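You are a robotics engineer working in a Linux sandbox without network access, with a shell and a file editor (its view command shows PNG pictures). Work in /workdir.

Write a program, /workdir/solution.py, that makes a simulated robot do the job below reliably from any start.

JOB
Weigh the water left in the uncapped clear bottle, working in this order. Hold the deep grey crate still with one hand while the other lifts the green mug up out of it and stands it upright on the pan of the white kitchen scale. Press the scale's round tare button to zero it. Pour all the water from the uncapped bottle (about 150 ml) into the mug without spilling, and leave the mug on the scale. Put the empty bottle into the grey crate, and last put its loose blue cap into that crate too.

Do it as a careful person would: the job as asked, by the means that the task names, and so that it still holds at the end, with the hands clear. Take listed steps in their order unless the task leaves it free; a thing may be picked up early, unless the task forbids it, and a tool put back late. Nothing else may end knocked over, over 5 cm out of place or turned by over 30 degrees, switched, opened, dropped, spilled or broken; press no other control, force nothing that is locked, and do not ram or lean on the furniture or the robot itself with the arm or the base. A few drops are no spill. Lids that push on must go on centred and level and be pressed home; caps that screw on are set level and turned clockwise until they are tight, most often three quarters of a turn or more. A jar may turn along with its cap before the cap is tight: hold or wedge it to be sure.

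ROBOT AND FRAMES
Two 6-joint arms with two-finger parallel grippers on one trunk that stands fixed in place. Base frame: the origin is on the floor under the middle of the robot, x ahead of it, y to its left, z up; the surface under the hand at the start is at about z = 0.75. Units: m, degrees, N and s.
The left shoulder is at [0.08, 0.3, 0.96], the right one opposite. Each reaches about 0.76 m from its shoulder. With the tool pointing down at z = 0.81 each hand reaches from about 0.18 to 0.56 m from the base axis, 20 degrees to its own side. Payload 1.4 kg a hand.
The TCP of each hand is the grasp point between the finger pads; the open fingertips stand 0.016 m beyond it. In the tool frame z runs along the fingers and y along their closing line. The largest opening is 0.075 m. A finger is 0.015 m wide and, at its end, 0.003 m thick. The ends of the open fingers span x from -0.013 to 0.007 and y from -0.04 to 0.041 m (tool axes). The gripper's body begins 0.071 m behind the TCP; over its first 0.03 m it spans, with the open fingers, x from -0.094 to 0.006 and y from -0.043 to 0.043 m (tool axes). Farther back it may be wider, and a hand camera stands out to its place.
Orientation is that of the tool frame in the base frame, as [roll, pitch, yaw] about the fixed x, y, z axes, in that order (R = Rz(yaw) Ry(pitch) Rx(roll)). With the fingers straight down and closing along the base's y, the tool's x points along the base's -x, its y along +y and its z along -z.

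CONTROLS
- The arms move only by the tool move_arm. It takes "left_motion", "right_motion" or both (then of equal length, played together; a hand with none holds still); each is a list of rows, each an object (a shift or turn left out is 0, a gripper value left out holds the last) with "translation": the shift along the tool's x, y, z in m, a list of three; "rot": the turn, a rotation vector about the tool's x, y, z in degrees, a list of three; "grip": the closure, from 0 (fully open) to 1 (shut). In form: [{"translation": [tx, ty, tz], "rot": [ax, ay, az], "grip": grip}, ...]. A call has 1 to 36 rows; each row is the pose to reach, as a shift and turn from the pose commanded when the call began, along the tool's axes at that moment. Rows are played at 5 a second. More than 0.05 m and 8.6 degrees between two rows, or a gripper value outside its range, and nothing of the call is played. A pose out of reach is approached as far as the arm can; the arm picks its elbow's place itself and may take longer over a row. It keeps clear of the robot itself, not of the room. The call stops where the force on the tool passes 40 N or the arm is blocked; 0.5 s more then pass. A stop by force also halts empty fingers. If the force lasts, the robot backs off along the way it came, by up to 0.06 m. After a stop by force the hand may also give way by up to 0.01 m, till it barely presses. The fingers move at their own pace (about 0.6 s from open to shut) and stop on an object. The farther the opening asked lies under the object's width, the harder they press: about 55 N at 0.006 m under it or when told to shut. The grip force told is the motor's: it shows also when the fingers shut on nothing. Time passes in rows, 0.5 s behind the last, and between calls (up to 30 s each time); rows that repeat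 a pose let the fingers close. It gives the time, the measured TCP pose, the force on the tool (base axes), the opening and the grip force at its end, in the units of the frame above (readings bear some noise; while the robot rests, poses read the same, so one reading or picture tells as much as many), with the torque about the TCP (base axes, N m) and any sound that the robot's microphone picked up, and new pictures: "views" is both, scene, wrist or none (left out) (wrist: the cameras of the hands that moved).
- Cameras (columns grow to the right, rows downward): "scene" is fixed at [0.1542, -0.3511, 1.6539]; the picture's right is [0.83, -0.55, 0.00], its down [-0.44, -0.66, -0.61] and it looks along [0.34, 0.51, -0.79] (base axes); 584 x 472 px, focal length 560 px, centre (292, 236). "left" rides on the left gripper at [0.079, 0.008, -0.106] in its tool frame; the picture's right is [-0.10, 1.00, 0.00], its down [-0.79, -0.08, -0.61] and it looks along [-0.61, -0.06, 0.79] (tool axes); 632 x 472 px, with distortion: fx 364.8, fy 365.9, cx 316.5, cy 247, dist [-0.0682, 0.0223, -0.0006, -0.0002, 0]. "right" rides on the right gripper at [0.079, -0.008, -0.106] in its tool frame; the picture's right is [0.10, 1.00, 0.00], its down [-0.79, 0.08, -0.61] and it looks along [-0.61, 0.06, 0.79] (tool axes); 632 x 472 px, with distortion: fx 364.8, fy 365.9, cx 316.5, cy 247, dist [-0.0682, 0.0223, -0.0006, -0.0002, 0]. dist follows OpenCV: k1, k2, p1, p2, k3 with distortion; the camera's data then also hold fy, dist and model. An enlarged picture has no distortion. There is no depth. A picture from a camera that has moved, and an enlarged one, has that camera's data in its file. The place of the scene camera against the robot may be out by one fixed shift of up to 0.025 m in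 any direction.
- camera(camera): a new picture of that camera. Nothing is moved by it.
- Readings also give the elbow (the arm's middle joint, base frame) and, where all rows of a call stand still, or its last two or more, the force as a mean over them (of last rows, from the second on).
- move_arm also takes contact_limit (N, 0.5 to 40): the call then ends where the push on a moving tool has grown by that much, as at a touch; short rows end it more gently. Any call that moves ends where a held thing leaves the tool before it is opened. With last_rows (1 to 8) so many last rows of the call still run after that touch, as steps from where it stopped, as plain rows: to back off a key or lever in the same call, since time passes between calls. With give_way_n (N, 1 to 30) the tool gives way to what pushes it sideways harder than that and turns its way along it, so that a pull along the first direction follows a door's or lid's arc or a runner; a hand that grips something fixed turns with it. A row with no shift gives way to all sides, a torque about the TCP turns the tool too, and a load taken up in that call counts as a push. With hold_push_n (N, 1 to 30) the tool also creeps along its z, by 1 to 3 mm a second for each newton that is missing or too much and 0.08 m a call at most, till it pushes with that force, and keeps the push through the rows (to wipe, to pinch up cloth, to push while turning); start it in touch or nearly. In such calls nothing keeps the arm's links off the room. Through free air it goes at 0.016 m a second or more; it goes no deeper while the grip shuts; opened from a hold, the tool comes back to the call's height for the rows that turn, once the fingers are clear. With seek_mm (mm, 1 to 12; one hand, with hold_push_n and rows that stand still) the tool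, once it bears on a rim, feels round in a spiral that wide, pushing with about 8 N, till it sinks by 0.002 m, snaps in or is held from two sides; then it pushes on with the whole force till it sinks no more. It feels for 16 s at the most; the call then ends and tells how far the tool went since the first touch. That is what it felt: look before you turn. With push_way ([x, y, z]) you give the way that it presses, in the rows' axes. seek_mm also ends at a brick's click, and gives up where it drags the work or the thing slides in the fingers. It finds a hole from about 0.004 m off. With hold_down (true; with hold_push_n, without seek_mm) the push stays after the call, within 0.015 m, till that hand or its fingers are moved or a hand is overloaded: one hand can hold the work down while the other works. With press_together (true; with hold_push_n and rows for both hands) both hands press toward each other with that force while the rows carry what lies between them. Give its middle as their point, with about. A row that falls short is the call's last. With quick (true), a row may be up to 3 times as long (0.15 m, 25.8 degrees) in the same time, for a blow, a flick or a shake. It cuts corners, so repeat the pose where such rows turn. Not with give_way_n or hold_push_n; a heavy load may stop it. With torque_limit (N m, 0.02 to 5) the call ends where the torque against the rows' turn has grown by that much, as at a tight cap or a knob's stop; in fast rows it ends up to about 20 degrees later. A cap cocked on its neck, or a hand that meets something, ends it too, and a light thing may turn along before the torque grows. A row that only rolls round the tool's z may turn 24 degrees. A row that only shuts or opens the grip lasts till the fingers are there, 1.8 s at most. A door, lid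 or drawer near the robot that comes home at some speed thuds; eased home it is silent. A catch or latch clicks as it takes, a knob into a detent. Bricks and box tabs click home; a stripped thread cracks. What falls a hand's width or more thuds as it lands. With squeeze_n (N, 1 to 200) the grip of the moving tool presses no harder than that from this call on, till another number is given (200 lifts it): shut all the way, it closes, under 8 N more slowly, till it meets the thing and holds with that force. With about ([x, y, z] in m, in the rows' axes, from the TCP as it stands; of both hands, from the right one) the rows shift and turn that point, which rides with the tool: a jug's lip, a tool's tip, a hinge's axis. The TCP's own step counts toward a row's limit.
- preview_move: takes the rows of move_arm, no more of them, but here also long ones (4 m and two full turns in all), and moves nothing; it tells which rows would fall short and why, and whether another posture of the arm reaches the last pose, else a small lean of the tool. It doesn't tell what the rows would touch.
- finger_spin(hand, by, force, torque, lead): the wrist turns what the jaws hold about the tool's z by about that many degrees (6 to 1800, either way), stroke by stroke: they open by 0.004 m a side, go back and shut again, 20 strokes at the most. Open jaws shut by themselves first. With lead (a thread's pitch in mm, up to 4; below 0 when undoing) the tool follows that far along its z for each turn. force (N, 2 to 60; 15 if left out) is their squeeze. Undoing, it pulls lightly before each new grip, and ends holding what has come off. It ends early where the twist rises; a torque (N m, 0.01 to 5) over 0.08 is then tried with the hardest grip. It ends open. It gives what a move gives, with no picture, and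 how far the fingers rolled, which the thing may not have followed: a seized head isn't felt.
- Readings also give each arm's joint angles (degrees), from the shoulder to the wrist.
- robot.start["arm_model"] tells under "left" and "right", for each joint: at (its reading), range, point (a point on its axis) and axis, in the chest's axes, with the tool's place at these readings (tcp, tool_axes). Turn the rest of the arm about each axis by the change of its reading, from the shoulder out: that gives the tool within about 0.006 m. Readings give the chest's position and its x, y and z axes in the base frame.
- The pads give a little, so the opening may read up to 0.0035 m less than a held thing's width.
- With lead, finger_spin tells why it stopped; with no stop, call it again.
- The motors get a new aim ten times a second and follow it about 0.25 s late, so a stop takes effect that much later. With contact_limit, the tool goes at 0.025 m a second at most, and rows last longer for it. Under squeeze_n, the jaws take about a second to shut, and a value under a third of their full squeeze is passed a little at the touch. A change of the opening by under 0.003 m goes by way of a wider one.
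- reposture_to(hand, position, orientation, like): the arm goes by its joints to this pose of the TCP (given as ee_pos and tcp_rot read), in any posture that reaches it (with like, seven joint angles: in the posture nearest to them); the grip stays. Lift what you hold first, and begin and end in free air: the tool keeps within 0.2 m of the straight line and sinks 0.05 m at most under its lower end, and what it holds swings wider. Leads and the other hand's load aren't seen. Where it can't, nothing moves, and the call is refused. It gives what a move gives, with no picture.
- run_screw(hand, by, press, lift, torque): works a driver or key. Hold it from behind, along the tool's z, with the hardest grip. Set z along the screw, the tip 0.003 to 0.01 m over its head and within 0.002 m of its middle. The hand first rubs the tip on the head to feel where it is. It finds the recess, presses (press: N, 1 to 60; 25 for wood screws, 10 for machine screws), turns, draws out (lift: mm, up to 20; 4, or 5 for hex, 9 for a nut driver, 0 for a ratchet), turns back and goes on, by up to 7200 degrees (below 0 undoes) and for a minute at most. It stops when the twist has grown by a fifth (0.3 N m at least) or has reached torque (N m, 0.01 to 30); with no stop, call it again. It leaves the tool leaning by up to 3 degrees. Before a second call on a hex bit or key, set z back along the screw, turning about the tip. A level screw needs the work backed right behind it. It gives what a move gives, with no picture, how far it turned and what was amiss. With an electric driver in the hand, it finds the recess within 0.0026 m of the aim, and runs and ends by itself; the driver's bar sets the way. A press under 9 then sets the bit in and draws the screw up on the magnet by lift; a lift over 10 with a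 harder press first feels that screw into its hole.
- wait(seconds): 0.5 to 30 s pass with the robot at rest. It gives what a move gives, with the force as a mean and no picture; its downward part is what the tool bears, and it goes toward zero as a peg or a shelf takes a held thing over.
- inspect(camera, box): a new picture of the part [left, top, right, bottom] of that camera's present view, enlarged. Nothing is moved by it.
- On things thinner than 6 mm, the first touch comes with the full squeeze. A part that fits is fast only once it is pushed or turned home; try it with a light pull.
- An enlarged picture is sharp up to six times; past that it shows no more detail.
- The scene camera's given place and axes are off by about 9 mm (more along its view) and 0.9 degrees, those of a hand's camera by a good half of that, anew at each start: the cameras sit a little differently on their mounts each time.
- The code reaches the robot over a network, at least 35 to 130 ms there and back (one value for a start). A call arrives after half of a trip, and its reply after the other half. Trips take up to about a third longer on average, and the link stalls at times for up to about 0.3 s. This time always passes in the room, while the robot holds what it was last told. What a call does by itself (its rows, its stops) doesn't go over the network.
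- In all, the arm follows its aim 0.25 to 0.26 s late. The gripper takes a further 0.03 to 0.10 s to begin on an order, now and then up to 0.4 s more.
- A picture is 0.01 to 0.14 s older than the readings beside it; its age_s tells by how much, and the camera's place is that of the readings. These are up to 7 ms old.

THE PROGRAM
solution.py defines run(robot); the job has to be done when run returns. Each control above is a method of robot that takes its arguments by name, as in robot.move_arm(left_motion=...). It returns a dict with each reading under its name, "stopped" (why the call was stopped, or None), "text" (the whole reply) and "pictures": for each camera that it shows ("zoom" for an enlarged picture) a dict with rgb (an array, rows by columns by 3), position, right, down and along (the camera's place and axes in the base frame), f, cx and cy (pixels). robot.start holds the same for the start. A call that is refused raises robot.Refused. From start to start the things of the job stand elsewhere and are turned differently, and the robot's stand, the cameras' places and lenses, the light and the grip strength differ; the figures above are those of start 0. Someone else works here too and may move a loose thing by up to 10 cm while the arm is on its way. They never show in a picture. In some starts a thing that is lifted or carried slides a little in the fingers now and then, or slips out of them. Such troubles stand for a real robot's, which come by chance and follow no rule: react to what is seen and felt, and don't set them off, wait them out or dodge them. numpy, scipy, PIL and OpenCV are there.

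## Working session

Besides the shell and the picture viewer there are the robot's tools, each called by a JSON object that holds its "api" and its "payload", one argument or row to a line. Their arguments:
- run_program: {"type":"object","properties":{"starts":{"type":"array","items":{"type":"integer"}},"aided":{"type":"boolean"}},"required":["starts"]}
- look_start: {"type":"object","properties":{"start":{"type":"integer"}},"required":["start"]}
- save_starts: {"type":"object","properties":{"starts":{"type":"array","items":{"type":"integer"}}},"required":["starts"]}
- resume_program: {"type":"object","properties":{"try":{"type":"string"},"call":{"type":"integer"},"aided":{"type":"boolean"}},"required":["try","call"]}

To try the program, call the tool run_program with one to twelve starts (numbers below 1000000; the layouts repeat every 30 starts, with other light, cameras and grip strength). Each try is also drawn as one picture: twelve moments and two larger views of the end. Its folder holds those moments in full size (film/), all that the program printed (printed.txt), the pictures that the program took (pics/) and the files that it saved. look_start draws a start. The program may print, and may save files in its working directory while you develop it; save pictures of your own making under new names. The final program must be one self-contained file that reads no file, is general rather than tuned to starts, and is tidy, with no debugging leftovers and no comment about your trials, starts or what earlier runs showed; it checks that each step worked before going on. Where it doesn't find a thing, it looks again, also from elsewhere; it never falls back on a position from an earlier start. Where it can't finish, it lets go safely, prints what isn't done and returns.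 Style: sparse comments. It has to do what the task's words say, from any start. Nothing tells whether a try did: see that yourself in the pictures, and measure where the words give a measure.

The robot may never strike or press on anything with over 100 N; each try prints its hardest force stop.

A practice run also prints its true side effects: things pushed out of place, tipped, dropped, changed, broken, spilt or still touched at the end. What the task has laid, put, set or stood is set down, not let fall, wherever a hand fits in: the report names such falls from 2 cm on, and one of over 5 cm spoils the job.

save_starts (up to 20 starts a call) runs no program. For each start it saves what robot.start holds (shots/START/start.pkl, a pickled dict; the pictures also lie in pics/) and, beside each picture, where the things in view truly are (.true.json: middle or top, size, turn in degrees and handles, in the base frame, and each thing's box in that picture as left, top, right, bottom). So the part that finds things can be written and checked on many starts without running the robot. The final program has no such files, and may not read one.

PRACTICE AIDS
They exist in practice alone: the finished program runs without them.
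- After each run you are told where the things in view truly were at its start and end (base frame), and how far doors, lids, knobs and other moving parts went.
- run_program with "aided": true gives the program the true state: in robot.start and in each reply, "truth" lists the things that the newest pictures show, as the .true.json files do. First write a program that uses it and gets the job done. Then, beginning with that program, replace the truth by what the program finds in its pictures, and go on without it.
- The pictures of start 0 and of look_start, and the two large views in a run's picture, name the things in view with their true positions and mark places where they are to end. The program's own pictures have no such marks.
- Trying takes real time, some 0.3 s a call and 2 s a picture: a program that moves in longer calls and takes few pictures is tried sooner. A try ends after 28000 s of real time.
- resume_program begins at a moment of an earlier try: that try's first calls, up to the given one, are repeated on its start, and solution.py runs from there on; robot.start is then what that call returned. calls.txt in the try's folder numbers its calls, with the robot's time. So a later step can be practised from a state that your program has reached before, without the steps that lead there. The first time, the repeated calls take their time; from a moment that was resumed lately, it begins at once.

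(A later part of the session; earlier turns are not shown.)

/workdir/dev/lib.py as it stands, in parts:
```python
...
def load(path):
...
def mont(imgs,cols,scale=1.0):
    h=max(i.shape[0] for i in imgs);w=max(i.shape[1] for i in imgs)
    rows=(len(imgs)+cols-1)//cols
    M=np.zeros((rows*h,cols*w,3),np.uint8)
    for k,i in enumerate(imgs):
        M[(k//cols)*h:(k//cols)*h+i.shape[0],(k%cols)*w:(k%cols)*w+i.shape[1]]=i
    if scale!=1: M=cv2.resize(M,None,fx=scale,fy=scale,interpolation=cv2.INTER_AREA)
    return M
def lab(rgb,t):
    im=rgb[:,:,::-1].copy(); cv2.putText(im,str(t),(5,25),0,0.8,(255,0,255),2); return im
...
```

```bash
cd /workdir; cat src/h_job.py; cat dev/parts/*.py | head -250
```

```text
# ---------------------------------------------------------------- the job

class Job(Handler):
    def orient(self):
        self.follow({arm: self.rise(arm) for arm in self.arms})
        views = self.survey()
        calibrate(self.arms, views)
        for name, arm, x, y, reach in (("crate", self.left, 0.5, 0.22, 0.17), ("scale", self.right, 0.47, -0.05, 0.2),
                                       ("mug", self.left, 0.48, 0.2, 0.2), ("bottle", self.right, 0.45, -0.2, 0.22),
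                                       ("cap", self.right, 0.52, -0.2, 0.24)):
            self.things[name] = Thing(vec(x, y, TABLE), np.eye(3))
            if not self.spot(name, [view for view in views if view.arm is arm or name == "scale"], reach):
                self.find(arm, name, reach)
        self.things["mug"].rot = handle_yaw(self.things["mug"], views)

    def pan_spots(self):
        x, y = grid(*[(-0.018, 0, 0.018)] * 2)
        return np.c_[self.things["scale"].at(PAN + vec(x, y, 0)), np.hypot(x, y) * 12]

    def table_spots(self, name):
        """Places on the table round the scale that are no nearer to the table's edge than the crate is."""
        edge, outward = rectangle(np.zeros(3), SCALE_HALF, 5)
        spots = np.concatenate([self.things["scale"].at(edge + outward * gap) for gap in (0.045, 0.075)])
        spots = spots[self.things["crate"].local(spots)[:, 0] > KINDS[name].radius - CRATE_HALF[0]]
        return np.c_[spots[:, :2], np.tile([TABLE, 0], (len(spots), 1))]

    def crate_spots(self, margin):
        x, y = grid(*[np.linspace(-1, 1, n) * (half - CRATE_WALL - margin) for half, n in zip(CRATE_HALF, (7, 6))])
        return np.c_[self.things["crate"].at(vec(x, y, CRATE_FLOOR)), 0 * x]

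    def on_pan(self):
        return "mug" in self.things and abs(self.things["scale"].local(self.things["mug"].pos) - PAN)[:2].max() < 0.03

    def in_crate(self, name):
        return name in self.things and inside(self.things["crate"], self.things[name].pos)

    def read_display(self, arm):
        scale = self.things["scale"]
        view = self.zoom(arm, scale.at(DISPLAY + vec(*grid((-0.02, 0.02), (-0.04, 0.04)), 0)))
        return view and grams_shown(view, nearby(KINDS["scale"], view, scale))

    def weigh(self, arm):
        """Reads the scale from where the hand is and, if that fails, from elsewhere."""
        for q in (arm.q, *self.viewpoints(arm, "scale")):
            self.travel(arm, q)
            grams = self.read_display(arm)
            if grams is not None:
                return grams
        raise Failure("the scale's display can't be read")

    def stand_mug(self):
        left, right = self.arms

        def hold_merit(pos, rot):
            holding = right.but(q=right.solve(pos, rot), width=CRATE_WALL)
            on_pan = [Thing(spot[:3], self.things["mug"].rot) for spot in self.pan_spots()[::2]]
            placing = max(self.grips(left, MUG_RIM, mug, holding)[2].max() for mug in on_pan)
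            return (self.grips(left, MUG_RIM, other=holding)[2].max() + max(placing, -3)) / 2

        def pan_merit(held, other):
            return self.placings(left, MUG_RIM, held, self.pan_spots(), other)[2].max()

        if not left.load and not self.on_pan():
            if self.in_crate("mug"):
                self.take(right, CRATE_RIM, hold_merit)
            self.pick(left, MUG_RIM, lambda held: max(pan_merit(held, right), pan_merit(held, self.resting(right)) - 4))
        if left.load:
            if pan_merit(left.load, right) == -np.inf:
                self.withdraw(right)
            self.put(left, self.pan_spots())
        self.withdraw(left)
        self.withdraw(right)
        if not self.on_pan():
            raise Failure("the mug is not on the pan")

    def tare(self):
        if not self.confirm(self.right, "bottle"):
            self.find(self.right, "bottle")
            self.rest(self.right)
        arm = max(self.arms, key=lambda arm: self.grips(arm, TARE)[2].max())
        self.press_down(arm, *self.approach(arm, TARE, lambda pos, rot: 1), 0.005)
        self.withdraw(arm)
        if self.weigh(self.right) != 0:
            raise Failure("the scale does not show zero")

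    def pour_poses(self, held, heading, spin, tilts):
        pos, rot = pouring(self.things["mug"].at(UP * MUG_HEIGHT), heading, spin, tilts)
        return pos - rot @ held.rot.T @ held.pos, rot @ held.rot.T

    def best_pour(self, held):
        """The merit of the best way to tip the bottle over the mug, its heading, and the bottle's spin."""
        heading, spin = grid(np.arange(0, 360, 15), np.arange(0, 360, 15))
        pos, rot = self.pour_poses(held, heading, spin, np.linspace(TIP_START, TIP_END, 7)[:, None])
        merit = self.space(self.right.but(width=2 * BOTTLE_RADIUS, grip=BOTTLE_BODY, load=held)).merit(pos, rot)
        return merit.max(), heading[merit.argmax()], spin[merit.argmax()]

    def pour(self):
        left, right = self.arms

        def tipping(first, last):
            return right.solve(*self.pour_poses(right.load, heading, spin, np.linspace(first, last, 13)))

        if not right.load:
            self.pick(right, BOTTLE_BODY, lambda held: self.best_pour(held)[0])
        merit, heading, spin = self.best_pour(right.load)
        if merit == -np.inf:
            raise Failure("the right arm has no way to tip the bottle over the mug")
        for q in self.viewpoints(left, "mug", right.but(q=np.r_[tipping(TIP_START, TIP_END)[::2], [right.q]])):
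            self.travel(left, q)
            if self.confirm(left, "mug"):
                break
        else:
            raise Failure("the mug is not where it was")
        self.travel(right, tipping(TIP_START, TIP_END)[0])
        self.follow({right: tipping(TIP_START, TIP_FLOW)}, 0.7)
        for first, last, speed in ((TIP_FLOW, 92, 0.3), (92, 102, 0.15), (102, TIP_END, 0.25)):
            self.check_load(right)
            path = tipping(first, last)
            self.settle(right, *right.pose(path[0]), 0.003)
            self.follow({right: path}, speed)
            self.read_display(left)
        self.call("wait", seconds=3)
        self.follow({right: tipping(TIP_END, TIP_START)}, 0.7)
        self.grams = self.weigh(left)
        self.rest(left)

    def stow_bottle(self):
        arm = self.right
        if arm.grip is BOTTLE_BODY:
            spots = self.table_spots("bottle")
            spots[:, 3] = [1 - self.grips(arm.but(load=None), BOTTLE_NECK, Thing(spot[:3], np.eye(3)))[2].max() for spot in spots]
            self.put(arm, spots)
        spots = self.crate_spots(BOTTLE_RADIUS + 0.025)
        if not arm.load and not self.in_crate("bottle"):
            self.pick(arm, BOTTLE_NECK, lambda held: self.placings(arm, BOTTLE_NECK, held, spots)[2].max())
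        if arm.load:
            self.put(arm, spots)
        if not self.in_crate("bottle"):
            raise Failure("the bottle is not in the crate")

    def stow_cap(self):
        left, right = self.arms

        def left_merit(pos):
            return self.grips(left, CAP_SIDES, Thing(pos, np.eye(3)), self.resting(right))[2].max()

        def carry(arm, spots):
            if not arm.load:
                self.pick(arm, CAP_SIDES, lambda held: self.placings(arm, CAP_SIDES, held, spots)[2].max())
            self.put(arm, spots)

        if right.load or not (left.load or self.in_crate("cap") or left_merit(self.things["cap"].pos) > -1.5):
            spots = self.table_spots("cap")
            spots[:, 3] = [1 - left_merit(spot[:3]) for spot in spots]
            carry(right, spots)
        self.withdraw(right)
        if not self.in_crate("cap"):
            carry(left, self.crate_spots(0.06))
        self.withdraw(left)
        if not self.in_crate("cap"):
            raise Failure("the cap is not in the crate")

    def withdraw(self, arm):
        self.let_go(arm)
        self.rest(arm)

    def recover(self, names):
        """Frees the hands that carry nothing, and looks for the named things anew."""
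        self.call("wait", seconds=1)
        free = [arm for arm in self.arms if not arm.load or arm.width < EMPTY]
        for arm in free:
            self.let_go(arm)
            if arm.pose()[0][2] < TABLE + 0.25:
                self.play({arm: self.rise(arm)}, 0.7)
            self.rest(arm)
        for name in names:
            if name in self.things:
                arm = min(free, key=lambda arm: norm(arm.chain.base - self.things[name].pos))
                self.find(arm, name, 0.2)
                self.rest(arm)

    def attempt(self, step, names):
        for tries in range(4):
            try:
                if tries:
                    self.recover(names)
                step()
                return True
            except (Failure, self.robot.Refused) as trouble:
                print(f"Trouble: {trouble}.")
        return False


def run(robot):
    job = Job(robot)
    steps = [("find the things", job.orient, ()),
             ("stand the mug on the scale", job.stand_mug, ("crate", "mug")),
             ("zero the scale", job.tare, ("scale",)),
             ("pour the water", job.pour, ("mug", "bottle")),
             ("put the bottle into the crate", job.stow_bottle, ("bottle",)),
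             ("put the cap into the crate", job.stow_cap, ("cap",))]
    for done, (_, step, names) in enumerate(steps):
        if not job.attempt(step, names):
            print("Not done: " + "; ".join(words for words, _, _ in steps[done:]) + ".")
            return
    print(f"Done. The water weighs {job.grams} g.")
import math
import numpy as np
import cv2
from scipy.spatial.transform import Rotation

UP = np.array([0.0, 0.0, 1.0])
DOWN_TOOL = np.diag([-1.0, 1.0, -1.0])

def unit(v):
    v = np.asarray(v, float)
    return v / np.linalg.norm(v)

def turn(vector):
    return Rotation.from_rotvec(vector).as_matrix()

def turn_vector(matrix):
    return Rotation.from_matrix(matrix).as_rotvec()

def about(axis, degrees):
    return turn(np.eye(3)["xyz".index(axis)] * math.radians(degrees))

def aim(heading, tilt, roll=0.0):
    return about("z", heading) @ about("y", -tilt) @ DOWN_TOOL @ about("z", roll)

class Chain:
    def __init__(self, model, chest):
        rot, shift, points, axes = np.eye(3), np.zeros(3), [], []
        for p, a, at, zero in zip(model["point"], model["axis"], model["at"], (0, 0, 0, 90, 0, 90, 0)):
            p, a = np.array(p), np.array(a)
            points.append(rot @ p + shift)
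            axes.append(rot @ a)
            step = turn(a * math.radians(zero - at))
            shift, rot = shift + rot @ (p - step @ p), rot @ step
        tcp = rot @ model["tcp"] + shift
        self.base = np.array([points[0][0], points[0][1], points[1][2]]) + chest
        self.offset = points[1][0] - points[0][0]
        self.upper = points[3][2] - points[1][2]
        fore = points[4] - points[3]
        self.fore, self.fore_angle = math.hypot(fore[0], fore[2]), math.atan2(fore[2], fore[0])
        self.link = points[5][0] - points[4][0]
        self.wrist = np.array([tcp[2] - points[4][2], 0.0, points[5][0] - tcp[0]])
        self.sign = np.sign([axes[0][2], 1, 1, 1, axes[5][2], axes[6][0]])
        self.zero = np.array([0, 0, 90, 0, 90, 0])
        limits = (np.delete(np.array(model["range"]), 2, 0) - self.zero[:, None]) * self.sign[:, None]
        self.low, self.high = limits.min(1), limits.max(1)

    def angles(self, readings):
        return (np.delete(readings, 2) - self.zero) * self.sign

    def forward(self, q):
        r1 = about("z", q[0])
        shoulder = self.base + r1[:, 0] * self.offset
        r2 = r1 @ about("y", q[1])
        elbow = shoulder + r2[:, 2] * self.upper
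        r3 = r2 @ about("y", q[2])
        hinge = elbow + r3 @ [self.fore * math.cos(self.fore_angle), 0, self.fore * math.sin(self.fore_angle)]
        r4 = r3 @ about("y", q[3])
        wrist = hinge + r4[:, 0] * self.link
        rot = r4 @ about("z", q[4]) @ about("x", q[5]) @ about("y", 90)
        return wrist - rot @ self.wrist, rot, (shoulder, elbow, hinge, wrist)

    def inverse(self, pos, rot):
        w = pos + rot @ self.wrist - self.base
        q0 = math.atan2(w[1], w[0])
        c, s = math.cos(q0), math.sin(q0)
        local = np.array([[c, s, 0], [-s, c, 0], [0, 0, 1]]) @ rot
        pitch = math.atan2(-local[2, 2], local[0, 2])
        q4 = math.asin(max(-1, min(1, local[1, 2])))
        q5 = math.atan2(local[1, 0], local[1, 1])
        r = math.hypot(w[0], w[1]) - self.offset - self.link * math.cos(pitch)
        z = w[2] + self.link * math.sin(pitch)
        d = math.hypot(r, z)
        if not abs(self.upper - self.fore) + 0.02 < d < self.upper + self.fore:
            return None, -1.0
        at_shoulder = math.acos((self.upper ** 2 + d * d - self.fore ** 2) / (2 * self.upper * d))
        at_elbow = math.acos((self.upper ** 2 + self.fore ** 2 - d * d) / (2 * self.upper * self.fore))
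        q1 = math.pi / 2 - math.atan2(z, r) - at_shoulder
        q2 = math.pi / 2 - at_elbow + self.fore_angle
        q = np.degrees([q0, q1, q2, pitch - q1 - q2, q4, q5])
        return q, min((q - self.low).min(), (self.high - q).min(), 180 - math.degrees(at_elbow))

class Rig:
    def __init__(self, robot):
        self.r = robot; self.last = robot.start
        self.cmd = {h: self.pose(h) for h in ("left", "right")}
    def pose(self, h):
        return np.array(self.last[h + "_ee_pos"]), Rotation.from_euler("xyz", self.last[h + "_tcp_rot"], degrees=True).as_matrix()
    def go(self, views="wrist", grip=None, **targets):
        n = 2
        for h, (p, R) in targets.items():
            p0, R0 = self.cmd[h]
            n = max(n, np.linalg.norm(p - p0) / 0.025, np.degrees(np.linalg.norm(turn_vector(R0.T @ R))) / 5)
        n = min(36, int(math.ceil(n)))
        kw = {}
        for h, (p, R) in targets.items():
            p0, R0 = self.cmd[h]
            d, v = R0.T @ (p - p0), np.degrees(turn_vector(R0.T @ R))
            rows = []
            for i in range(1, n + 1):
                s = 0.5 - 0.5 * math.cos(math.pi * i / n)
                rows.append({"translation": list(d * s), "rot": list(v * s)})
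                if grip is not None: rows[-1]["grip"] = grip
            kw[h + "_motion"] = rows
            self.cmd[h] = (np.array(p), R)
        self.last = self.r.move_arm(views=views, **kw)
        for h in targets:
            p, R = self.pose(h)
            print(h, "t", self.last["t"], "err mm", np.round((p - self.cmd[h][0]) * 1000, 1), "deg", np.round(np.degrees(turn_vector(R @ self.cmd[h][1].T)), 1), self.last["stopped"], self.last[h + "_ft_force"])

def run(robot):
    g = Rig(robot)
    L, R = g.cmd["left"], g.cmd["right"]
    A = np.array
    g.go(left=(L[0] + [0, 0, 0.13], L[1]), right=(R[0] + [0, 0, 0.13], R[1]), views="none")
    print(g.last["text"])
    g.go(left=(A([0.33, 0.26, 1.06]), aim(-5, 8)), right=(A([0.33, -0.26, 1.06]), aim(10, 8)), views="both")
    print(g.last["text"])
    g.go(left=(A([0.42, 0.22, 1.12]), aim(-10, 15)), right=(A([0.42, -0.26, 1.12]), aim(10, 15)))
    g.go(left=(A([0.42, 0.25, 1.0]), aim(-35, 30)), right=(A([0.35, -0.12, 1.06]), aim(30, 10)))
    g.go(left=(A([0.45, 0.25, 0.98]), aim(-10, 0)), right=(A([0.3, -0.0, 1.0]), aim(60, 30)))
    g.go(left=(A([0.45, 0.35, 1.05]), aim(-60, 20)), right=(A([0.3, -0.35, 1.02]), aim(30, 30)), views="both")
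    g.go(left=(A([0.4, 0.02, 1.02]), aim(-40, 15)), right=(A([0.35, -0.42, 1.05]), aim(60, 25)))
    g.go(left=(A([0.48, -0.02, 1.02]), aim(-30, 40)), right=(A([0.55, -0.36, 1.02]), aim(20, 20)))
    g.go(left=(A([0.35, 0.1, 1.05]), aim(-90, 60)), right=(A([0.45, -0.25, 1.12]), aim(0, 0)), views="both")
    g.go(left=(A([0.35, 0.1, 1.05]), aim(-90, 50)), right=(A([0.45, -0.15, 1.1]), aim(80, 10)), grip=1.0, views="both")
    g.go(left=(A([0.33, 0.26, 1.06]), aim(-5, 8)), right=(A([0.33, -0.26, 1.06]), aim(10, 8)), grip=0.0)
    r = robot.inspect(camera="scene", box=[200, 200, 346, 318])
    print(r["text"], r.keys())
    r = robot.inspect(camera="right", box=[200, 100, 358, 218])
    print(r["text"], {k: v for k, v in r["pictures"]["zoom"].items() if k != "rgb"}, r["pictures"]["zoom"]["rgb"].shape)
    r = robot.camera(camera="right")
    print(r["text"], r.keys())

class Rig:
    def __init__(self, robot):
        self.r = robot; self.last = robot.start
        self.chain = {h: Chain(robot.start["arm_model"][h], np.array(robot.start["chest position"])) for h in ("left", "right")}
        self.cmd = {h: self.pose(h) for h in ("left", "right")}
    def pose(self, h):
        return np.array(self.last[h + "_ee_pos"]), Rotation.from_euler("xyz", self.last[h + "_tcp_rot"], degrees=True).as_matrix()
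    def go(self, views="wrist", grip=None, line=False, **targets):
        paths = {}
        n = 3
        for h, (p, R) in targets.items():
            p0, R0 = self.cmd[h]
            n = max(n, np.linalg.norm(p - p0) / 0.022, np.degrees(np.linalg.norm(turn_vector(R0.T @ R))) / 4.5)
        n = min(34, int(math.ceil(n)))
        kw = {}
        for h, (p, R) in targets.items():
            p0, R0 = self.cmd[h]
            c = self.chain[h]
            q0, q1 = c.inverse(p0, R0)[0], c.inverse(p, R)[0]
            rows = []
            for i in list(range(1, n + 1)) + [n, n]:
                s = 0.5 - 0.5 * math.cos(math.pi * i / n)
                if line:
                    pi, Ri = p0 + (p - p0) * s, R0 @ turn(turn_vector(R0.T @ R) * s)
                else:
                    pi, Ri, _ = c.forward(q0 + (q1 - q0) * s)
                rows.append({"translation": list(R0.T @ (pi - p0)), "rot": list(np.degrees(turn_vector(R0.T @ Ri)))})
                if grip is not None: rows[-1]["grip"] = grip
            kw[h + "_motion"] = rows
            self.cmd[h] = (np.array(p), R)
        self.last = self.r.move_arm(views=views, **kw)
        for h in targets:
            p, R = self.pose(h)
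            c = self.chain[h]
            print(h[0], self.last["t"], np.round((p - self.cmd[h][0]) * 1000, 1), np.round(c.angles(self.last[h + "_joint angles"]) - c.inverse(*self.cmd[h])[0], 1), self.last["stopped"], [v for k, v in self.last.items() if "reach" in k and h in k])

def run(robot):
    g = Rig(robot)
    L, R = g.cmd["left"], g.cmd["right"]
    A = np.array
    g.go(left=(L[0] + [0, 0, 0.10], L[1]), right=(R[0] + [0, 0, 0.10], R[1]), views="none", line=True)
    g.go(left=(L[0] + [0, 0, 0.16], aim(0, 12)), right=(R[0] + [0, 0, 0.16], aim(0, 12)), views="both", line=True)
    rng = np.random.default_rng(1)
    def sample(h, prev):
        c = g.chain[h]; sg = 1 if h == "left" else -1
        while True:
            p = A([rng.uniform(0.25, 0.62), sg * rng.uniform(0.13, 0.45), rng.uniform(1.02, 1.2)])
            R = aim(-sg * rng.uniform(-30, 70), rng.uniform(-5, 50), rng.uniform(-100, 100) * rng.uniform(0, 1))
            q, m = c.inverse(p, R)
            if m < 6: continue
            view = R @ [-0.3, 0, 0.95]; cam = p + R @ [0.079, 0, -0.106]
            if view[2] > -0.3: continue
            hit = cam + view * (0.77 - cam[2]) / view[2]
            if not (0.4 < hit[0] < 0.9 and -0.4 < hit[1] < 0.3): continue
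            q0 = c.inverse(*prev)[0]
            if np.abs(q - q0).max() > 60: continue
            ok = True
            for s in np.linspace(0, 1, 10):
                pi, Ri, j = c.forward(q0 + (q - q0) * s)
                pts = A([pi, pi + Ri @ [0.1, 0, -0.106], j[3]])
                if pts[:, 2].min() < 1.01 or (sg * pts[:, 1]).min() < 0.1: ok = False
            if ok: return p, R
    for i in range(30):
        g.go(left=sample("left", g.cmd["left"]), right=sample("right", g.cmd["right"]), views="both" if i % 10 == 0 else "wrist")

def zoom(robot, cam, pic, point, size):
    d = np.array(point) - pic["position"]
    z = d @ pic["along"]
    u, v = pic["cx"] + pic["f"] * (d @ pic["right"]) / z, pic["cy"] + pic["f"] * (d @ pic["down"]) / z
    w = pic["f"] * size / z / 2
    H, W = pic["rgb"].shape[:2]
    h = w * H / W
    u, v = min(max(u, w), W - w), min(max(v, h), H - h)
    return robot.inspect(camera=cam, box=[int(u - w), int(v - h), int(u + w), int(v + h)])

def run(robot):
    g = Rig(robot)
    L, R = g.cmd["left"], g.cmd["right"]
    A = np.array
    T = {t["name"]: t for t in robot.start["truth"]}
    sc = robot.start["pictures"]["scene"]
    g.go(left=(L[0] + [0, 0, 0.10], L[1]), right=(R[0] + [0, 0, 0.10], R[1]), views="none", line=True)
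    g.go(left=(L[0] + [0, 0, 0.16], aim(0, 12)), right=(R[0] + [0, 0, 0.16], aim(0, 12)), views="both", line=True)
    robot.inspect(camera="right", box=[160, 150, 280, 240])
    robot.inspect(camera="right", box=[370, 170, 490, 260])
    zoom(robot, "scene", sc, T["water bottle"]["centre"], 0.3)
    zoom(robot, "scene", sc, T["mug"]["centre"], 0.2)
    zoom(robot, "scene", sc, T["kitchen scale"]["centre"], 0.3)
    zoom(robot, "scene", sc, A(T["mug"]["centre"]) + [-0.13, -0.1, 0.09], 0.2)
    for grip, pose in ((0, aim(0, 25)), (1, aim(0, 25)), (0, aim(0, 25, 90)), (0, aim(0, 25, -90))):
        g.go(right=(A([0.42, -0.05, 1.03]), pose), grip=grip, views="both")
        zoom(robot, "scene", sc, A([0.42, -0.05, 1.03]) - pose[:, 2] * 0.1, 0.4)
    g.go(right=(A([0.42, -0.2, 1.03]), aim(0, 12)), grip=1, views="wrist")
    robot.inspect(camera="right", box=[260, 150, 380, 240])

def run(robot):
    j = Job(robot)
    j.survey()

def run(robot):
    j = Job(robot)
    try:
        j.orient()
        j.stand_mug()
        j.tare()
        j.pour()
        j.stow_bottle()
        j.stow_cap()
    except Failure as e:
        print(e)

import pickle as _pickle
class _Log:
    def __init__(self, robot):
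        self._r = robot; self.start = robot.start; self.Refused = robot.Refused
        self._f = open("log.pkl", "wb"); self._n = 0
        self._put("start", {}, robot.start)
```

```bash
cd /workdir; cat dev/parts/logger.py; cat dev/off.py dev/views.py dev/sim.py; cat dev/t13.py; ls runs/011_start3 | head -30; ls runs/011_start3/pics | wc -l
```

```text
import pickle as _pickle
class _Log:
    def __init__(self, robot):
        self._r = robot; self.start = robot.start; self.Refused = robot.Refused
        self._f = open("log.pkl", "wb"); self._n = 0
        self._put("start", {}, robot.start)
    def _put(self, name, kw, reply):
        r = dict(reply)
        if r.get("pictures"):
            r["pictures"] = {c: {**p, "rgb": cv2.imencode(".png", p["rgb"])[1]} for c, p in r["pictures"].items()}
        _pickle.dump((name, kw, r), self._f); self._f.flush()
    def __getattr__(self, name):
        def call(**kw):
            reply = getattr(self._r, name)(**kw)
            self._n += 1
            self._put(name, kw, reply)
            return reply
        return call
_run = run
def run(robot):
    _run(_Log(robot))

_TRUTH = {}
_tf = None
def _desc(rot):
    z = rot[:, 2]; return f"h{bearing(-rot[:,0]+z):.0f} t{np.degrees(np.arccos(-z[2])):.0f}"
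def _note(self, *a):
    global _tf
    _tf = _tf or open("trace.txt", "w")
    print(self.robot._n, *a, file=_tf, flush=True)
def _true(name):
    t = _TRUTH.get({"crate": "spare crate", "scale": "kitchen scale", "mug": "mug", "bottle": "water bottle", "cap": "lid"}[name])
    if not t or "centre" not in t: return None
    p = vec(*t["centre"][:2], t["foot_top_z"][0])
    if name == "mug": p = p + arc(-0.019, 0, t["yaw"])
    return p
_put0 = _Log._put
def _put1(self, name, kw, reply):
    if reply.get("truth"):
        _TRUTH.clear(); _TRUTH.update({t["name"]: t for t in reply["truth"]})
    _put0(self, name, kw, reply)
_Log._put = _put1
def _wrap(name, show):
    f = getattr(Job, name, None)
    if f is None: return
    def g(self, *a, **k):
        try: r = f(self, *a, **k)
        except Failure as e:
            if not getattr(e, "noted", 0): _note(self, "FAILURE in", name, e); e.noted = 1
            raise
        s = show(self, r, *a, **k)
        if s: _note(self, name, s)
        return r
    setattr(Job, name, g)
def _mm(v): return np.round(np.asarray(v) * 1000).astype(int).tolist()
_wrap("spot", lambda s, r, name, views, *a, **k: f"{name} {bool(r)} {_mm(s.things[name].pos)} s{s.things[name].score:.2f} n{len(views)}" + (f" err{_mm(s.things[name].pos - _true(name))}" if _true(name) is not None else ""))
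_wrap("choose", lambda s, r, arm, grip, *a: f"{arm.name} {grip.candidates.__name__} {_desc(r[1])} {_mm(r[0] - s.things[grip.name].pos)}")
_wrap("take", lambda s, r, arm, *a: f"w{arm.width*1000:.1f} f{arm.squeeze}")
_wrap("press_down", lambda s, r, arm, pos, rot, *a: f"{_desc(rot)} off{_mm(arm.pose(arm.q)[0] - pos)} cmd{_mm(arm.pose(arm.command - arm.trim - arm.lead)[0] - pos)} F{s.reply[arm.name + '_ft_force']}")
_wrap("play", lambda s, r, *a, **k: r and f"STOP {r}")
for _n in ("travel", "find", "put", "pick", "pour", "tare"): _wrap(_n, lambda *a, **k: None)
_wrap("confirm", lambda s, r, arm, name, *a: f"{name} {bool(r)} s{s.things[name].score:.2f}" + (f" err{_mm(s.things[name].pos - _true(name))}" if _true(name) is not None else ""))
_wrap("read_display", lambda s, r, arm: f"{arm.name} {r}")
def _load(s, r, arm):
    th = arm.load.carried_to(*arm.pose()); n = arm.grip.name
    t = _TRUTH.get({"mug": "mug", "bottle": "water bottle", "cap": "lid"}[n])
    c = {"mug": [.019, 0, .0475], "bottle": [0, 0, .1065], "cap": [0, 0, .0065]}[n]
    return f"{n} w{arm.width*1000:.1f} s{arm.load.score:.2f} lean{th.lean:.0f}" + (f" true{t['tilt']} err{_mm(th.at(c) - t['centre'])}" if t else "")
_wrap("check_load", _load)
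def _save(self, tag):
    d = {k: v for k, v in self.__dict__.items() if k not in ("robot", "reply")}
    import io
    class P(_pickle.Pickler):
        def reducer_override(self, o):
            if isinstance(o, type) and o.__name__ in ("Arm", "Chain", "Thing"): return eval, (o.__name__,)
            if type(o).__name__ in ("Arm", "Chain", "Thing"): return dict, ({"_cls": type(o).__name__, **o.__dict__},)
            if type(o).__name__ == "Grip": return str, ("GRIP:" + next(k for k, v in globals().items() if v is o),)
            return NotImplemented
    with open(f"state_{tag}_{self.robot._n}.pkl", "wb") as f: P(f).dump(d)
def _restore(robot, path):
    memo = {}
    def back(o):
        if isinstance(o, dict) and "_cls" in o:
            if id(o) not in memo:
                memo[id(o)] = x = object.__new__(globals()[o["_cls"]]); x.__dict__.update({k: back(v) for k, v in o.items() if k != "_cls"})
            return memo[id(o)]
        if isinstance(o, dict): return {k: back(v) for k, v in o.items()}
        if isinstance(o, (list, tuple)): return type(o)(back(v) for v in o)
        if isinstance(o, str) and o.startswith("GRIP:"): return globals()[o[5:]]
        return o
    j = object.__new__(Job); j.__dict__.update(back(_pickle.load(open(path, "rb")))); j.robot = robot
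    return j
for _n in ("orient", "stand_mug", "tare", "pour", "stow_bottle"): _wrap(_n, lambda s, *a, _n=_n, **k: _save(s, _n))
_wrap("recover", lambda *a: "done")
import sys,time,warnings
from dev.lib import *
warnings.simplefilter('ignore')
for _f in sorted(glob.glob('/workdir/src/[a-y]*.py')): exec(compile(open(_f).read(),_f,'exec'))
def replay(run):
    L=load(run);s=L[0][2];arms=[Arm(h,s) for h in('left','right')];V=[];last=None
    for i,(n,k,r) in enumerate(L):
        if 't' in r and 'left_joint angles' in r:
            for a in arms: a.read(r)
        for c,p in (r.get('pictures') or {}).items():
            c2=k.get('camera') if c=='zoom' else c
            if c2!='scene':
                v=View(p,arms[c2=='right']);v.i=i;v.zoom=c=='zoom';v.reply=r;V.append(v)
    return L,arms,V
def fmt(x): return [np.round(k*Arm.SPREAD*([1]*9+[1000]*6+[1,1]),1) for k in x.reshape(2,-1)]
def survey(run):
    L,arms,V=replay(run);V=[v for v in V if v.i>0]
    if not os.path.exists(run+'/x.pkl'): pickle.dump(calibrate(arms,V[:20]),open(run+'/x.pkl','wb'))
    x=pickle.load(open(run+'/x.pkl','rb'))
    for a,e in zip(arms,x.reshape(2,-1)): a.set_errors(e*a.SPREAD)
    for v in V: v.place()
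    return L,arms,V
def true_things(r):
    T={}
    for t in r['truth']:
        if 'centre' in t: T[t['name']]=t
    o={}
    for k,n,dy in(('crate','spare crate',0),('scale','kitchen scale',90),('mug','mug',0),('bottle','water bottle',0),('cap','lid',0)):
        if n in T:
            t=T[n];o[k]=Thing(vec(*t['centre'][:2],t['foot_top_z'][0]),about('z',float(t['yaw']+dy)))
            if k=='mug': o[k].pos=o[k].at([-0.019,0,0])
    return o
def crop(v,p,size,out=200):
    c=v.project(np.array(p));w=365*size/norm(p-v.camera.pos)
    M=np.array([[out/w,0,out/2-c[0]*out/w],[0,out/w,out/2-c[1]*out/w]])
    return cv2.warpAffine(v.rgb,M,(out,out),flags=cv2.INTER_CUBIC),M
def sees(v,p):
    c=v.project(np.array(p)).round().astype(int);return 0<=c[0]<632 and 0<=c[1]<472 and v.free()[c[1],c[0]]
# montage of the pictures of a run: views.py run first last [cols scale]
from dev.lib import *
import sys
L=load(sys.argv[1]);a,b=int(sys.argv[2]),int(sys.argv[3]);I=[lab(p['rgb'],f"{i} {k.get('camera',c)}") for i,(n,k,r) in enumerate(L) if a<=i<=b for c,p in (r.get('pictures') or {}).items()]
cv2.imwrite('pics/m.png',mont(I,int(sys.argv[4]) if len(sys.argv)>4 else 3,float(sys.argv[5]) if len(sys.argv)>5 else .6));print(len(I))
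# kinematic stand-in for the robot: checks the planning offline with true places
from dev.off import *
def desc(rot):
    z=rot[:,2];return f"h{bearing(-rot[:,0]+z):.0f} t{np.degrees(np.arccos(-z[2])):.0f}"
WID={'crate':.012,'mug':.004,'cap':.031}
class Dry(Job):
    verbose=True
    def __init__(s,n,shift={}):
        class Rb: pass
        rb=Rb();rb.start=pickle.load(open(f'shots/{n}/start.pkl','rb'));super().__init__(rb);T=[]
        for f in glob.glob(f'shots/{n}/pics/*.true.json'): T+=json.load(open(f))['things']
        s.things=true_things({'truth':T});s.notes=[];s.rows=0;s.minroom=1
        if 'mug' not in s.things: s.things['mug']=Thing(s.things['crate'].at([-.029,-.03,.012]),about('z',180.))
        if 'cap' not in s.things: s.things['cap']=Thing(s.things['scale'].at([.13,-.12,0]),np.eye(3))
        for k,v in shift.items(): s.things[k].pos=s.things[k].pos+v
        for a,p in zip(s.arms,(s.SURVEY[0],s.SURVEY[-1])): a.q=s.lookout(a,*p)
    def play(s,paths,speed=1,**o):
        s.rows+=len(list(s.timed(paths,speed).values())[0])+4
        for a,p in paths.items():
            if a.chain.slack(p).min()<0: s.notes.append(f'LIMIT {a.name} {a.chain.slack(p).min():.1f}')
            a.q=p[-1]
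    def fingers(s,arm,w,force=200): arm.width=w if w or force==200 else s.gw
    def take(s,arm,grip,onward):
        s.gw=np.mean(grip.widths);return super().take(arm,grip,onward)
    def choose(s,arm,grip,onward):
        t=time.time();p,r=super().choose(arm,grip,onward)
        s.notes.append(f"{arm.name[0]}:{grip.candidates.__name__} {desc(r)} m{s.space(arm,grip.touch).merit([p[None]],r[None])[0]:.1f}");return p,r
    def call(s,*a,**k): pass
    def best_pour(s,*a):
        r=super().best_pour(*a)
        if s.right.load: s.notes.append(f'pour h{r[1]} m{r[0]:.2f}')
        return r
    def confirm(s,*a): return True
    def find(s,*a,**k): pass
    def look(s,arm): pass
    def check_load(s,arm): pass
    def read_display(s,arm): return 0
    def press_down(s,arm,pos,rot,lag):
        s.slide(arm,pos,rot)
        if arm.load:
            sp=s.space(arm.but(load=None),('floor',));g=dict(zip(sp.distances(pos[None]),sp.gaps(arm.q)));k=min(g,key=g.get)
            s.notes.append(f"put {np.round(arm.load.carried_to(pos,rot).pos[:2],2)} {desc(rot)} {k}{g[k]*1000:.0f}")
    def withdraw(s,arm):
        if s.left.load and arm.grip is CRATE_RIM: s.notes.append('EARLY')
        super().withdraw(arm)
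if __name__=='__main__':
    steps=(sys.argv[1] if sys.argv[1]!='all' else 'stand_mug,tare,pour,stow_bottle,stow_cap').split(',')
    for n in map(int,sys.argv[2:]):
        j=Dry(n);t=time.time();c=j.things['crate'].pos[:2]
        try:
            for st in steps: getattr(j,st)()
        except Failure as e: j.notes.append('FAIL '+str(e))
        print(n,c,f'{time.time()-t:.0f}s rows{j.rows}',' | '.join(j.notes))
from dev.off import *
run=sys.argv[1];L,arms,V=survey(run)
NM={'mug':'mug','bottle':'water bottle','cap':'lid'}
V={v.i:v for v in V}
def fit(kind,v,th):
    pos,rot=v.hand
    return refine(kind,[v],th,rot.T*0.003,[rot[:,1]*4,np.cross(rot[:,1],th.rot[:,2])*4],th.local(pos))
for name,kind,g,ids in(('mug',KINDS['mug'],(47,54),(56,58)),('bottle',LABEL,(101,108),(110,150)),('bottle',NECK,(163,175),(177,179)),('cap',KINDS['cap'],(191,200),(202,204)),('cap',KINDS['cap'],(220,228),(230,232))):
    v0=V[g[0]];a=v0.arm;T=nearby(kind,v0,true_things(v0.reply)[name])
    q=a.chain.angles(np.array(L[g[1]][2][a.name+'_joint angles']));held=T.seen_from(*a.pose(q))
    for i in ids:
        v=V[i];th=held.carried_to(*v.hand);t=[t for t in v.reply['truth'] if t['name']==NM[name]][0];f=fit(kind,v,th)
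        c={'mug':[.019,0,.0475],'bottle':[0,0,.1065],'cap':[0,0,.0065]}[name]
        print(name,i,'true tilt',t['tilt'],'| assumed lean %.1f'%th.lean,np.round((th.at(c)-t['centre'])*1000),'s%.2f'%best_pose(kind,[v],th.pos[None],th.rot,.0015)[0].score,'| fit lean %.1f'%f.lean,np.round((f.at(c)-t['centre'])*1000),'s%.2f'%f.score,'turn',np.round(v.hand[1].T@turn_of(f.rot@th.rot.T),1),'shift at tcp',np.round((f.at(th.local(v.hand[0]))-v.hand[0])@v.hand[1]*1000,1))
for r in glob.glob('runs/00[34]*'):
    for n,k,rep in load(r):
        if n=='inspect': print(r,k,{a:(b.shape if a=='rgb' else b) for a,b in rep['pictures']['zoom'].items()});break
calls.txt
film
film.png
log.pkl
pics
printed.txt
solution.py
state_orient_31.pkl
state_pour_114.pkl
state_stand_mug_69.pkl
state_stow_bottle_153.pkl
state_tare_89.pkl
trace.txt
120
```

```bash
cd /workdir; cat runs/011_start3/trace.txt | cut -c1-220 | tail -90
```

```text
31 spot crate True [509, 226, 750] s0.43 n10
31 spot scale True [480, -59, 750] s0.63 n20 err[0, 1, 0]
31 spot mug True [481, 198, 762] s0.66 n10 err[0, -2, 0]
31 spot bottle True [468, -206, 750] s0.68 n10 err[0, 1, 0]
31 spot cap True [610, -177, 750] s0.76 n10 err[0, 3, 0]
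32 choose right crate_rim h0 t65 [-113, -144, 161]
38 take w10.5 f25.5
39 choose left mug_rim h-30 t30 [18, 30, 83]
41 confirm mug False s0.66 err[-47, -70, 0]
46 spot mug False [481, 198, 762] s0.66 n2 err[-47, -70, 0]
48 spot mug True [527, 266, 762] s0.54 n3 err[-1, -2, 0]
48 choose left mug_rim h0 t30 [0, 35, 83]
50 confirm mug True s0.62 err[0, -1, 0]
52 take w6.4 f51.8
54 check_load mug w6.4 s0.62 lean2 true3 err[-1, 2, 2]
56 check_load mug w6.4 s0.62 lean3 true4 err[-3, 1, 2]
62 press_down h10 t30 off[0, -1, 4] cmd[0, 0, -1] F[1.0, -0.7, -1.1]
65 confirm mug True s0.36 err[-2, -2, 0]
70 confirm bottle True s0.66 err[0, 2, 0]
71 choose left tare_button h-102 t10 [-88, -56, 38]
73 confirm scale True s0.43 err[-2, 1, 0]
85 press_down h-102 t10 off[1, -1, -5] cmd[0, 0, -13] F[0.6, -1.9, 4.7]
89 read_display right 0
90 choose right bottle_body h40 t75 [2, 1, 105]
92 confirm bottle True s0.84 err[-1, 2, 0]
94 take w59.3 f29.7
96 check_load bottle w58.5 s0.84 lean2 true2 err[4, 4, 33]
98 confirm mug True s0.47 err[-3, -2, 0]
101 check_load bottle w58.7 s0.84 lean74 true63 err[-7, 32, 9]
104 read_display left 0
105 check_load bottle w58.7 s0.84 lean92 true79 err[-7, 34, 0]
107 read_display left 0
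108 check_load bottle w58.7 s0.84 lean101 true89 err[-8, 34, -5]
110 read_display left 157
113 read_display left 154
116 check_load bottle w58.3 s0.84 lean1 true13 err[-2, -1, 34]
122 press_down h50 t75 off[4, 5, 34] cmd[0, 0, 11] F[-1.3, 3.3, 13.7]
125 confirm bottle False s0.00 err[-8, -10, 0]
130 spot bottle True [421, -203, 750] s0.46 n2 err[0, 0, 0]
131 choose right bottle_neck h10 t60 [-4, -1, 200]
133 confirm bottle True s0.91 err[0, 0, -1]
139 take w26.4 f21.5
141 check_load bottle w26.4 s0.91 lean0 true1 err[-1, 0, -1]
143 check_load bottle w26.4 s0.91 lean0 true1 err[2, 1, 0]
150 press_down h76 t60 off[2, 0, -1] cmd[0, 0, -5] F[0.2, 0.6, 2.8]
153 confirm bottle True s1.00 err[1, 3, 1]
154 choose right cap_sides h70 t40 [-4, -10, 18]
156 confirm cap True s0.94 err[2, 2, -1]
159 take w30.5 f16.2
161 check_load cap w30.5 s0.94 lean0 true1 err[4, 1, -2]
163 check_load cap w30.5 s0.94 lean0 true1 err[-1, 0, 0]
170 press_down h70 t40 off[2, 3, 0] cmd[0, 0, -5] F[-5.1, -0.1, 8.3]
173 confirm cap True s0.94 err[-1, 1, 0]
175 choose left cap_sides h-60 t35 [-5, 8, 19]
177 confirm cap True s0.96 err[-3, 0, 0]
181 take w30.7 f16.1
183 check_load cap w30.7 s0.96 lean1 true1 err[-2, 0, -3]
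185 check_load cap w30.7 s0.96 lean0 true1 err[0, -1, -2]
193 press_down h-30 t35 off[3, 0, -3] cmd[0, 0, -9] F[-0.7, -0.1, 5.0]
196 confirm cap True s0.79 err[-2, 1, 1]
```

```bash
cd /workdir; cat dev/lib.py; cat > dev/t14.py <<'EOF'
from dev.off import *
I=[]
for run,ids in (('runs/011_start3',(92,96,101,105,108,116)),('runs/011_start8',None),('runs/011_start6',None)):
    L=load(run)
    if ids is None:
        ids=[int(l.split()[0]) for l in open(run+'/trace.txt') if 'check_load bottle w5' in l or 'check_load bottle w6' in l]
        ids=[max(int(l.split()[0]) for l in open(run+'/trace.txt') if 'confirm bottle' in l and int(l.split()[0])<ids[0])]+ids[:5]
        ids=(ids+ids[-1:]*6)[:6]
    for i in ids:
        I.append(lab(L[i][2]['pictures']['right']['rgb'],f'{run[-6:]} {i}'))
cv2.imwrite('pics/m.png',mont(I,6,.5))
EOF
python -m dev.t14; grep -n "bottle\|FAIL\|STOP" runs/011_start8/trace.txt | cut -c1-200; grep -n "bottle\|FAIL\|STOP" runs/011_start6/trace.txt | cut -c1-250
```

```text
import pickle,json,glob,os,numpy as np,cv2
np.set_printoptions(precision=4,suppress=True,linewidth=170)
def load(path):
    if os.path.isdir(path): path=glob.glob(path+'/**/log.pkl',recursive=True)[0]
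    out=[]
    with open(path,'rb') as f:
        while True:
            try: n,k,r=pickle.load(f)
            except EOFError: break
            for c,p in (r.get('pictures') or {}).items(): p['rgb']=cv2.imdecode(p['rgb'],1)
            out.append((n,k,r))
    return out
def mont(imgs,cols,scale=1.0):
    h=max(i.shape[0] for i in imgs);w=max(i.shape[1] for i in imgs)
    rows=(len(imgs)+cols-1)//cols
    M=np.zeros((rows*h,cols*w,3),np.uint8)
    for k,i in enumerate(imgs):
        M[(k//cols)*h:(k//cols)*h+i.shape[0],(k%cols)*w:(k%cols)*w+i.shape[1]]=i
    if scale!=1: M=cv2.resize(M,None,fx=scale,fy=scale,interpolation=cv2.INTER_AREA)
    return M
def lab(rgb,t):
    im=rgb[:,:,::-1].copy(); cv2.putText(im,str(t),(5,25),0,0.8,(255,0,255),2); return im
def proj(p,X):
    X=np.atleast_2d(X)-p['position']
    x,y,z=X@p['right'],X@p['down'],X@p['along']
    z=np.where(z>0.01,z,np.nan);x=x/z;y=y/z
    if 'dist' in p:
        k1,k2,p1,p2,k3=p['dist'];r2=x*x+y*y;r2=np.where(r2<2,r2,np.nan);g=1+k1*r2+k2*r2*r2
        x,y=x*g+2*p1*x*y+p2*(r2+2*x*x),y*g+p1*(r2+2*y*y)+2*p2*x*y
    return np.c_[x*p['f']+p['cx'],y*p.get('fy',p['f'])+p['cy']]
def poly(im,uv,col,s=1):
    for a,b in zip(uv[:-1],uv[1:]):
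        if np.isfinite(a).all() and np.isfinite(b).all() and abs(a).max()<3000 and abs(b).max()<3000: cv2.line(im,tuple(np.int32(((a+.5)*s-.5)*16)),tuple(np.int32(((b+.5)*s-.5)*16)),col,1,cv2.LINE_AA,4)
def rect(c,sx,sy,yaw,z):
    t=np.linspace(0,1,15)[:,None];P=np.array([[1,1],[-1,1],[-1,-1],[1,-1],[1,1]])*[sx/2,sy/2]
    Q=np.vstack([a+(b-a)*t for a,b in zip(P[:-1],P[1:])]);a=np.radians(yaw)
    Q=Q@np.array([[np.cos(a),np.sin(a)],[-np.sin(a),np.cos(a)]])+c[:2]
    return np.c_[Q,np.full(len(Q),z)]
def circ(c,r,z):
    t=np.linspace(0,2*np.pi,40);return np.c_[c[0]+r*np.cos(t),c[1]+r*np.sin(t),np.full(40,z)]
def truth(r): return {t['name']:t for t in r['truth']}
def overlay(im,p,T,col=(255,0,255),s=1):
    cr=T['spare crate'];sc=T['kitchen scale'];m=T['mug'];b=T['water bottle'];l=T['lid']
    c=cr.get('centre',cr.get('top'))
    for X in (rect(c,.4,.3,cr['yaw'],.92),rect(sc['centre'],.17,.22,sc['yaw'],.768),circ(m['centre'],.039,.857),circ(b['centre'],.032,.75),circ(b['centre'],.013,.963),circ(l['centre'],.016,.763),circ(np.array(sc['centre'])+[-.086,-.055,0],.009,.769)):
        poly(im,proj(p,X),col,s)
4:31 spot bottle True [318, -203, 750] s0.54 n10 err[1, 0, 0]
15:62 play STOP left hand out of reach, approached as far as the arm can
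16:62 FAILURE in travel a move was stopped: left hand out of reach, approached as far as the arm can
20:79 confirm bottle True s0.58 err[1, 1, 0]
26:97 choose right bottle_body h60 t75 [1, 2, 105]
27:99 confirm bottle False s0.58 err[1, 1, 0]
28:104 spot bottle True [316, -202, 750] s0.51 n2 err[-1, 1, 0]
29:104 choose right bottle_body h60 t75 [1, 2, 120]
30:106 confirm bottle True s0.60 err[3, -2, 0]
32:114 check_load bottle w59.7 s0.34 lean12 true1 err[3, 3, -1]
34:119 check_load bottle w59.7 s0.34 lean75 true66 err[3, 0, -3]
36:122 check_load bottle w59.7 s0.34 lean92 true83 err[3, -1, -2]
38:124 check_load bottle w59.7 s0.34 lean101 true92 err[3, -2, -2]
42:133 check_load bottle w58.4 s0.39 lean3 true11 err[6, 4, -1]
44:142 confirm bottle False s0.00 err[-5, -9, 0]
45:147 spot bottle True [479, -208, 750] s0.59 n2 err[0, 0, 0]
46:148 choose right bottle_neck h-10 t55 [-4, 1, 200]
47:150 confirm bottle True s0.99 err[1, 0, 2]
49:154 check_load bottle w25.4 s0.99 lean0 true1 err[1, 2, 4]
50:156 check_load bottle w24.9 s0.99 lean0 true1 err[0, 2, 3]
52:165 confirm bottle True s0.99 err[0, 5, 2]
4:31 spot bottle True [471, -259, 750] s0.66 n10 err[-1, 0, 0]
15:66 confirm bottle True s0.54 err[-2, -1, -1]
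20:83 FAILURE in tare the scale does not show zero
23:90 confirm bottle True s0.57 err[-1, -1, -1]
28:106 choose right bottle_body h30 t80 [2, 1, 120]
29:108 confirm bottle True s0.86 err[-1, -2, -2]
31:112 check_load bottle w60.6 s0.49 lean2 true3 err[2, 1, 0]
33:117 check_load bottle w59.6 s0.35 lean54 true50 err[-1, 2, -4]
35:123 check_load bottle w60.0 s0.34 lean91 true88 err[1, -3, -4]
37:126 check_load bottle w59.4 s0.38 lean103 true100 err[1, -3, -3]
38:128 play STOP right hand out of reach, approached as far as the arm can
39:128 FAILURE in pour a move was stopped: right hand out of reach, approached as far as the arm can
42:137 FAILURE in find the mug is not to be seen
45:146 FAILURE in find the mug is not to be seen
48:155 FAILURE in find the mug is not to be seen
```

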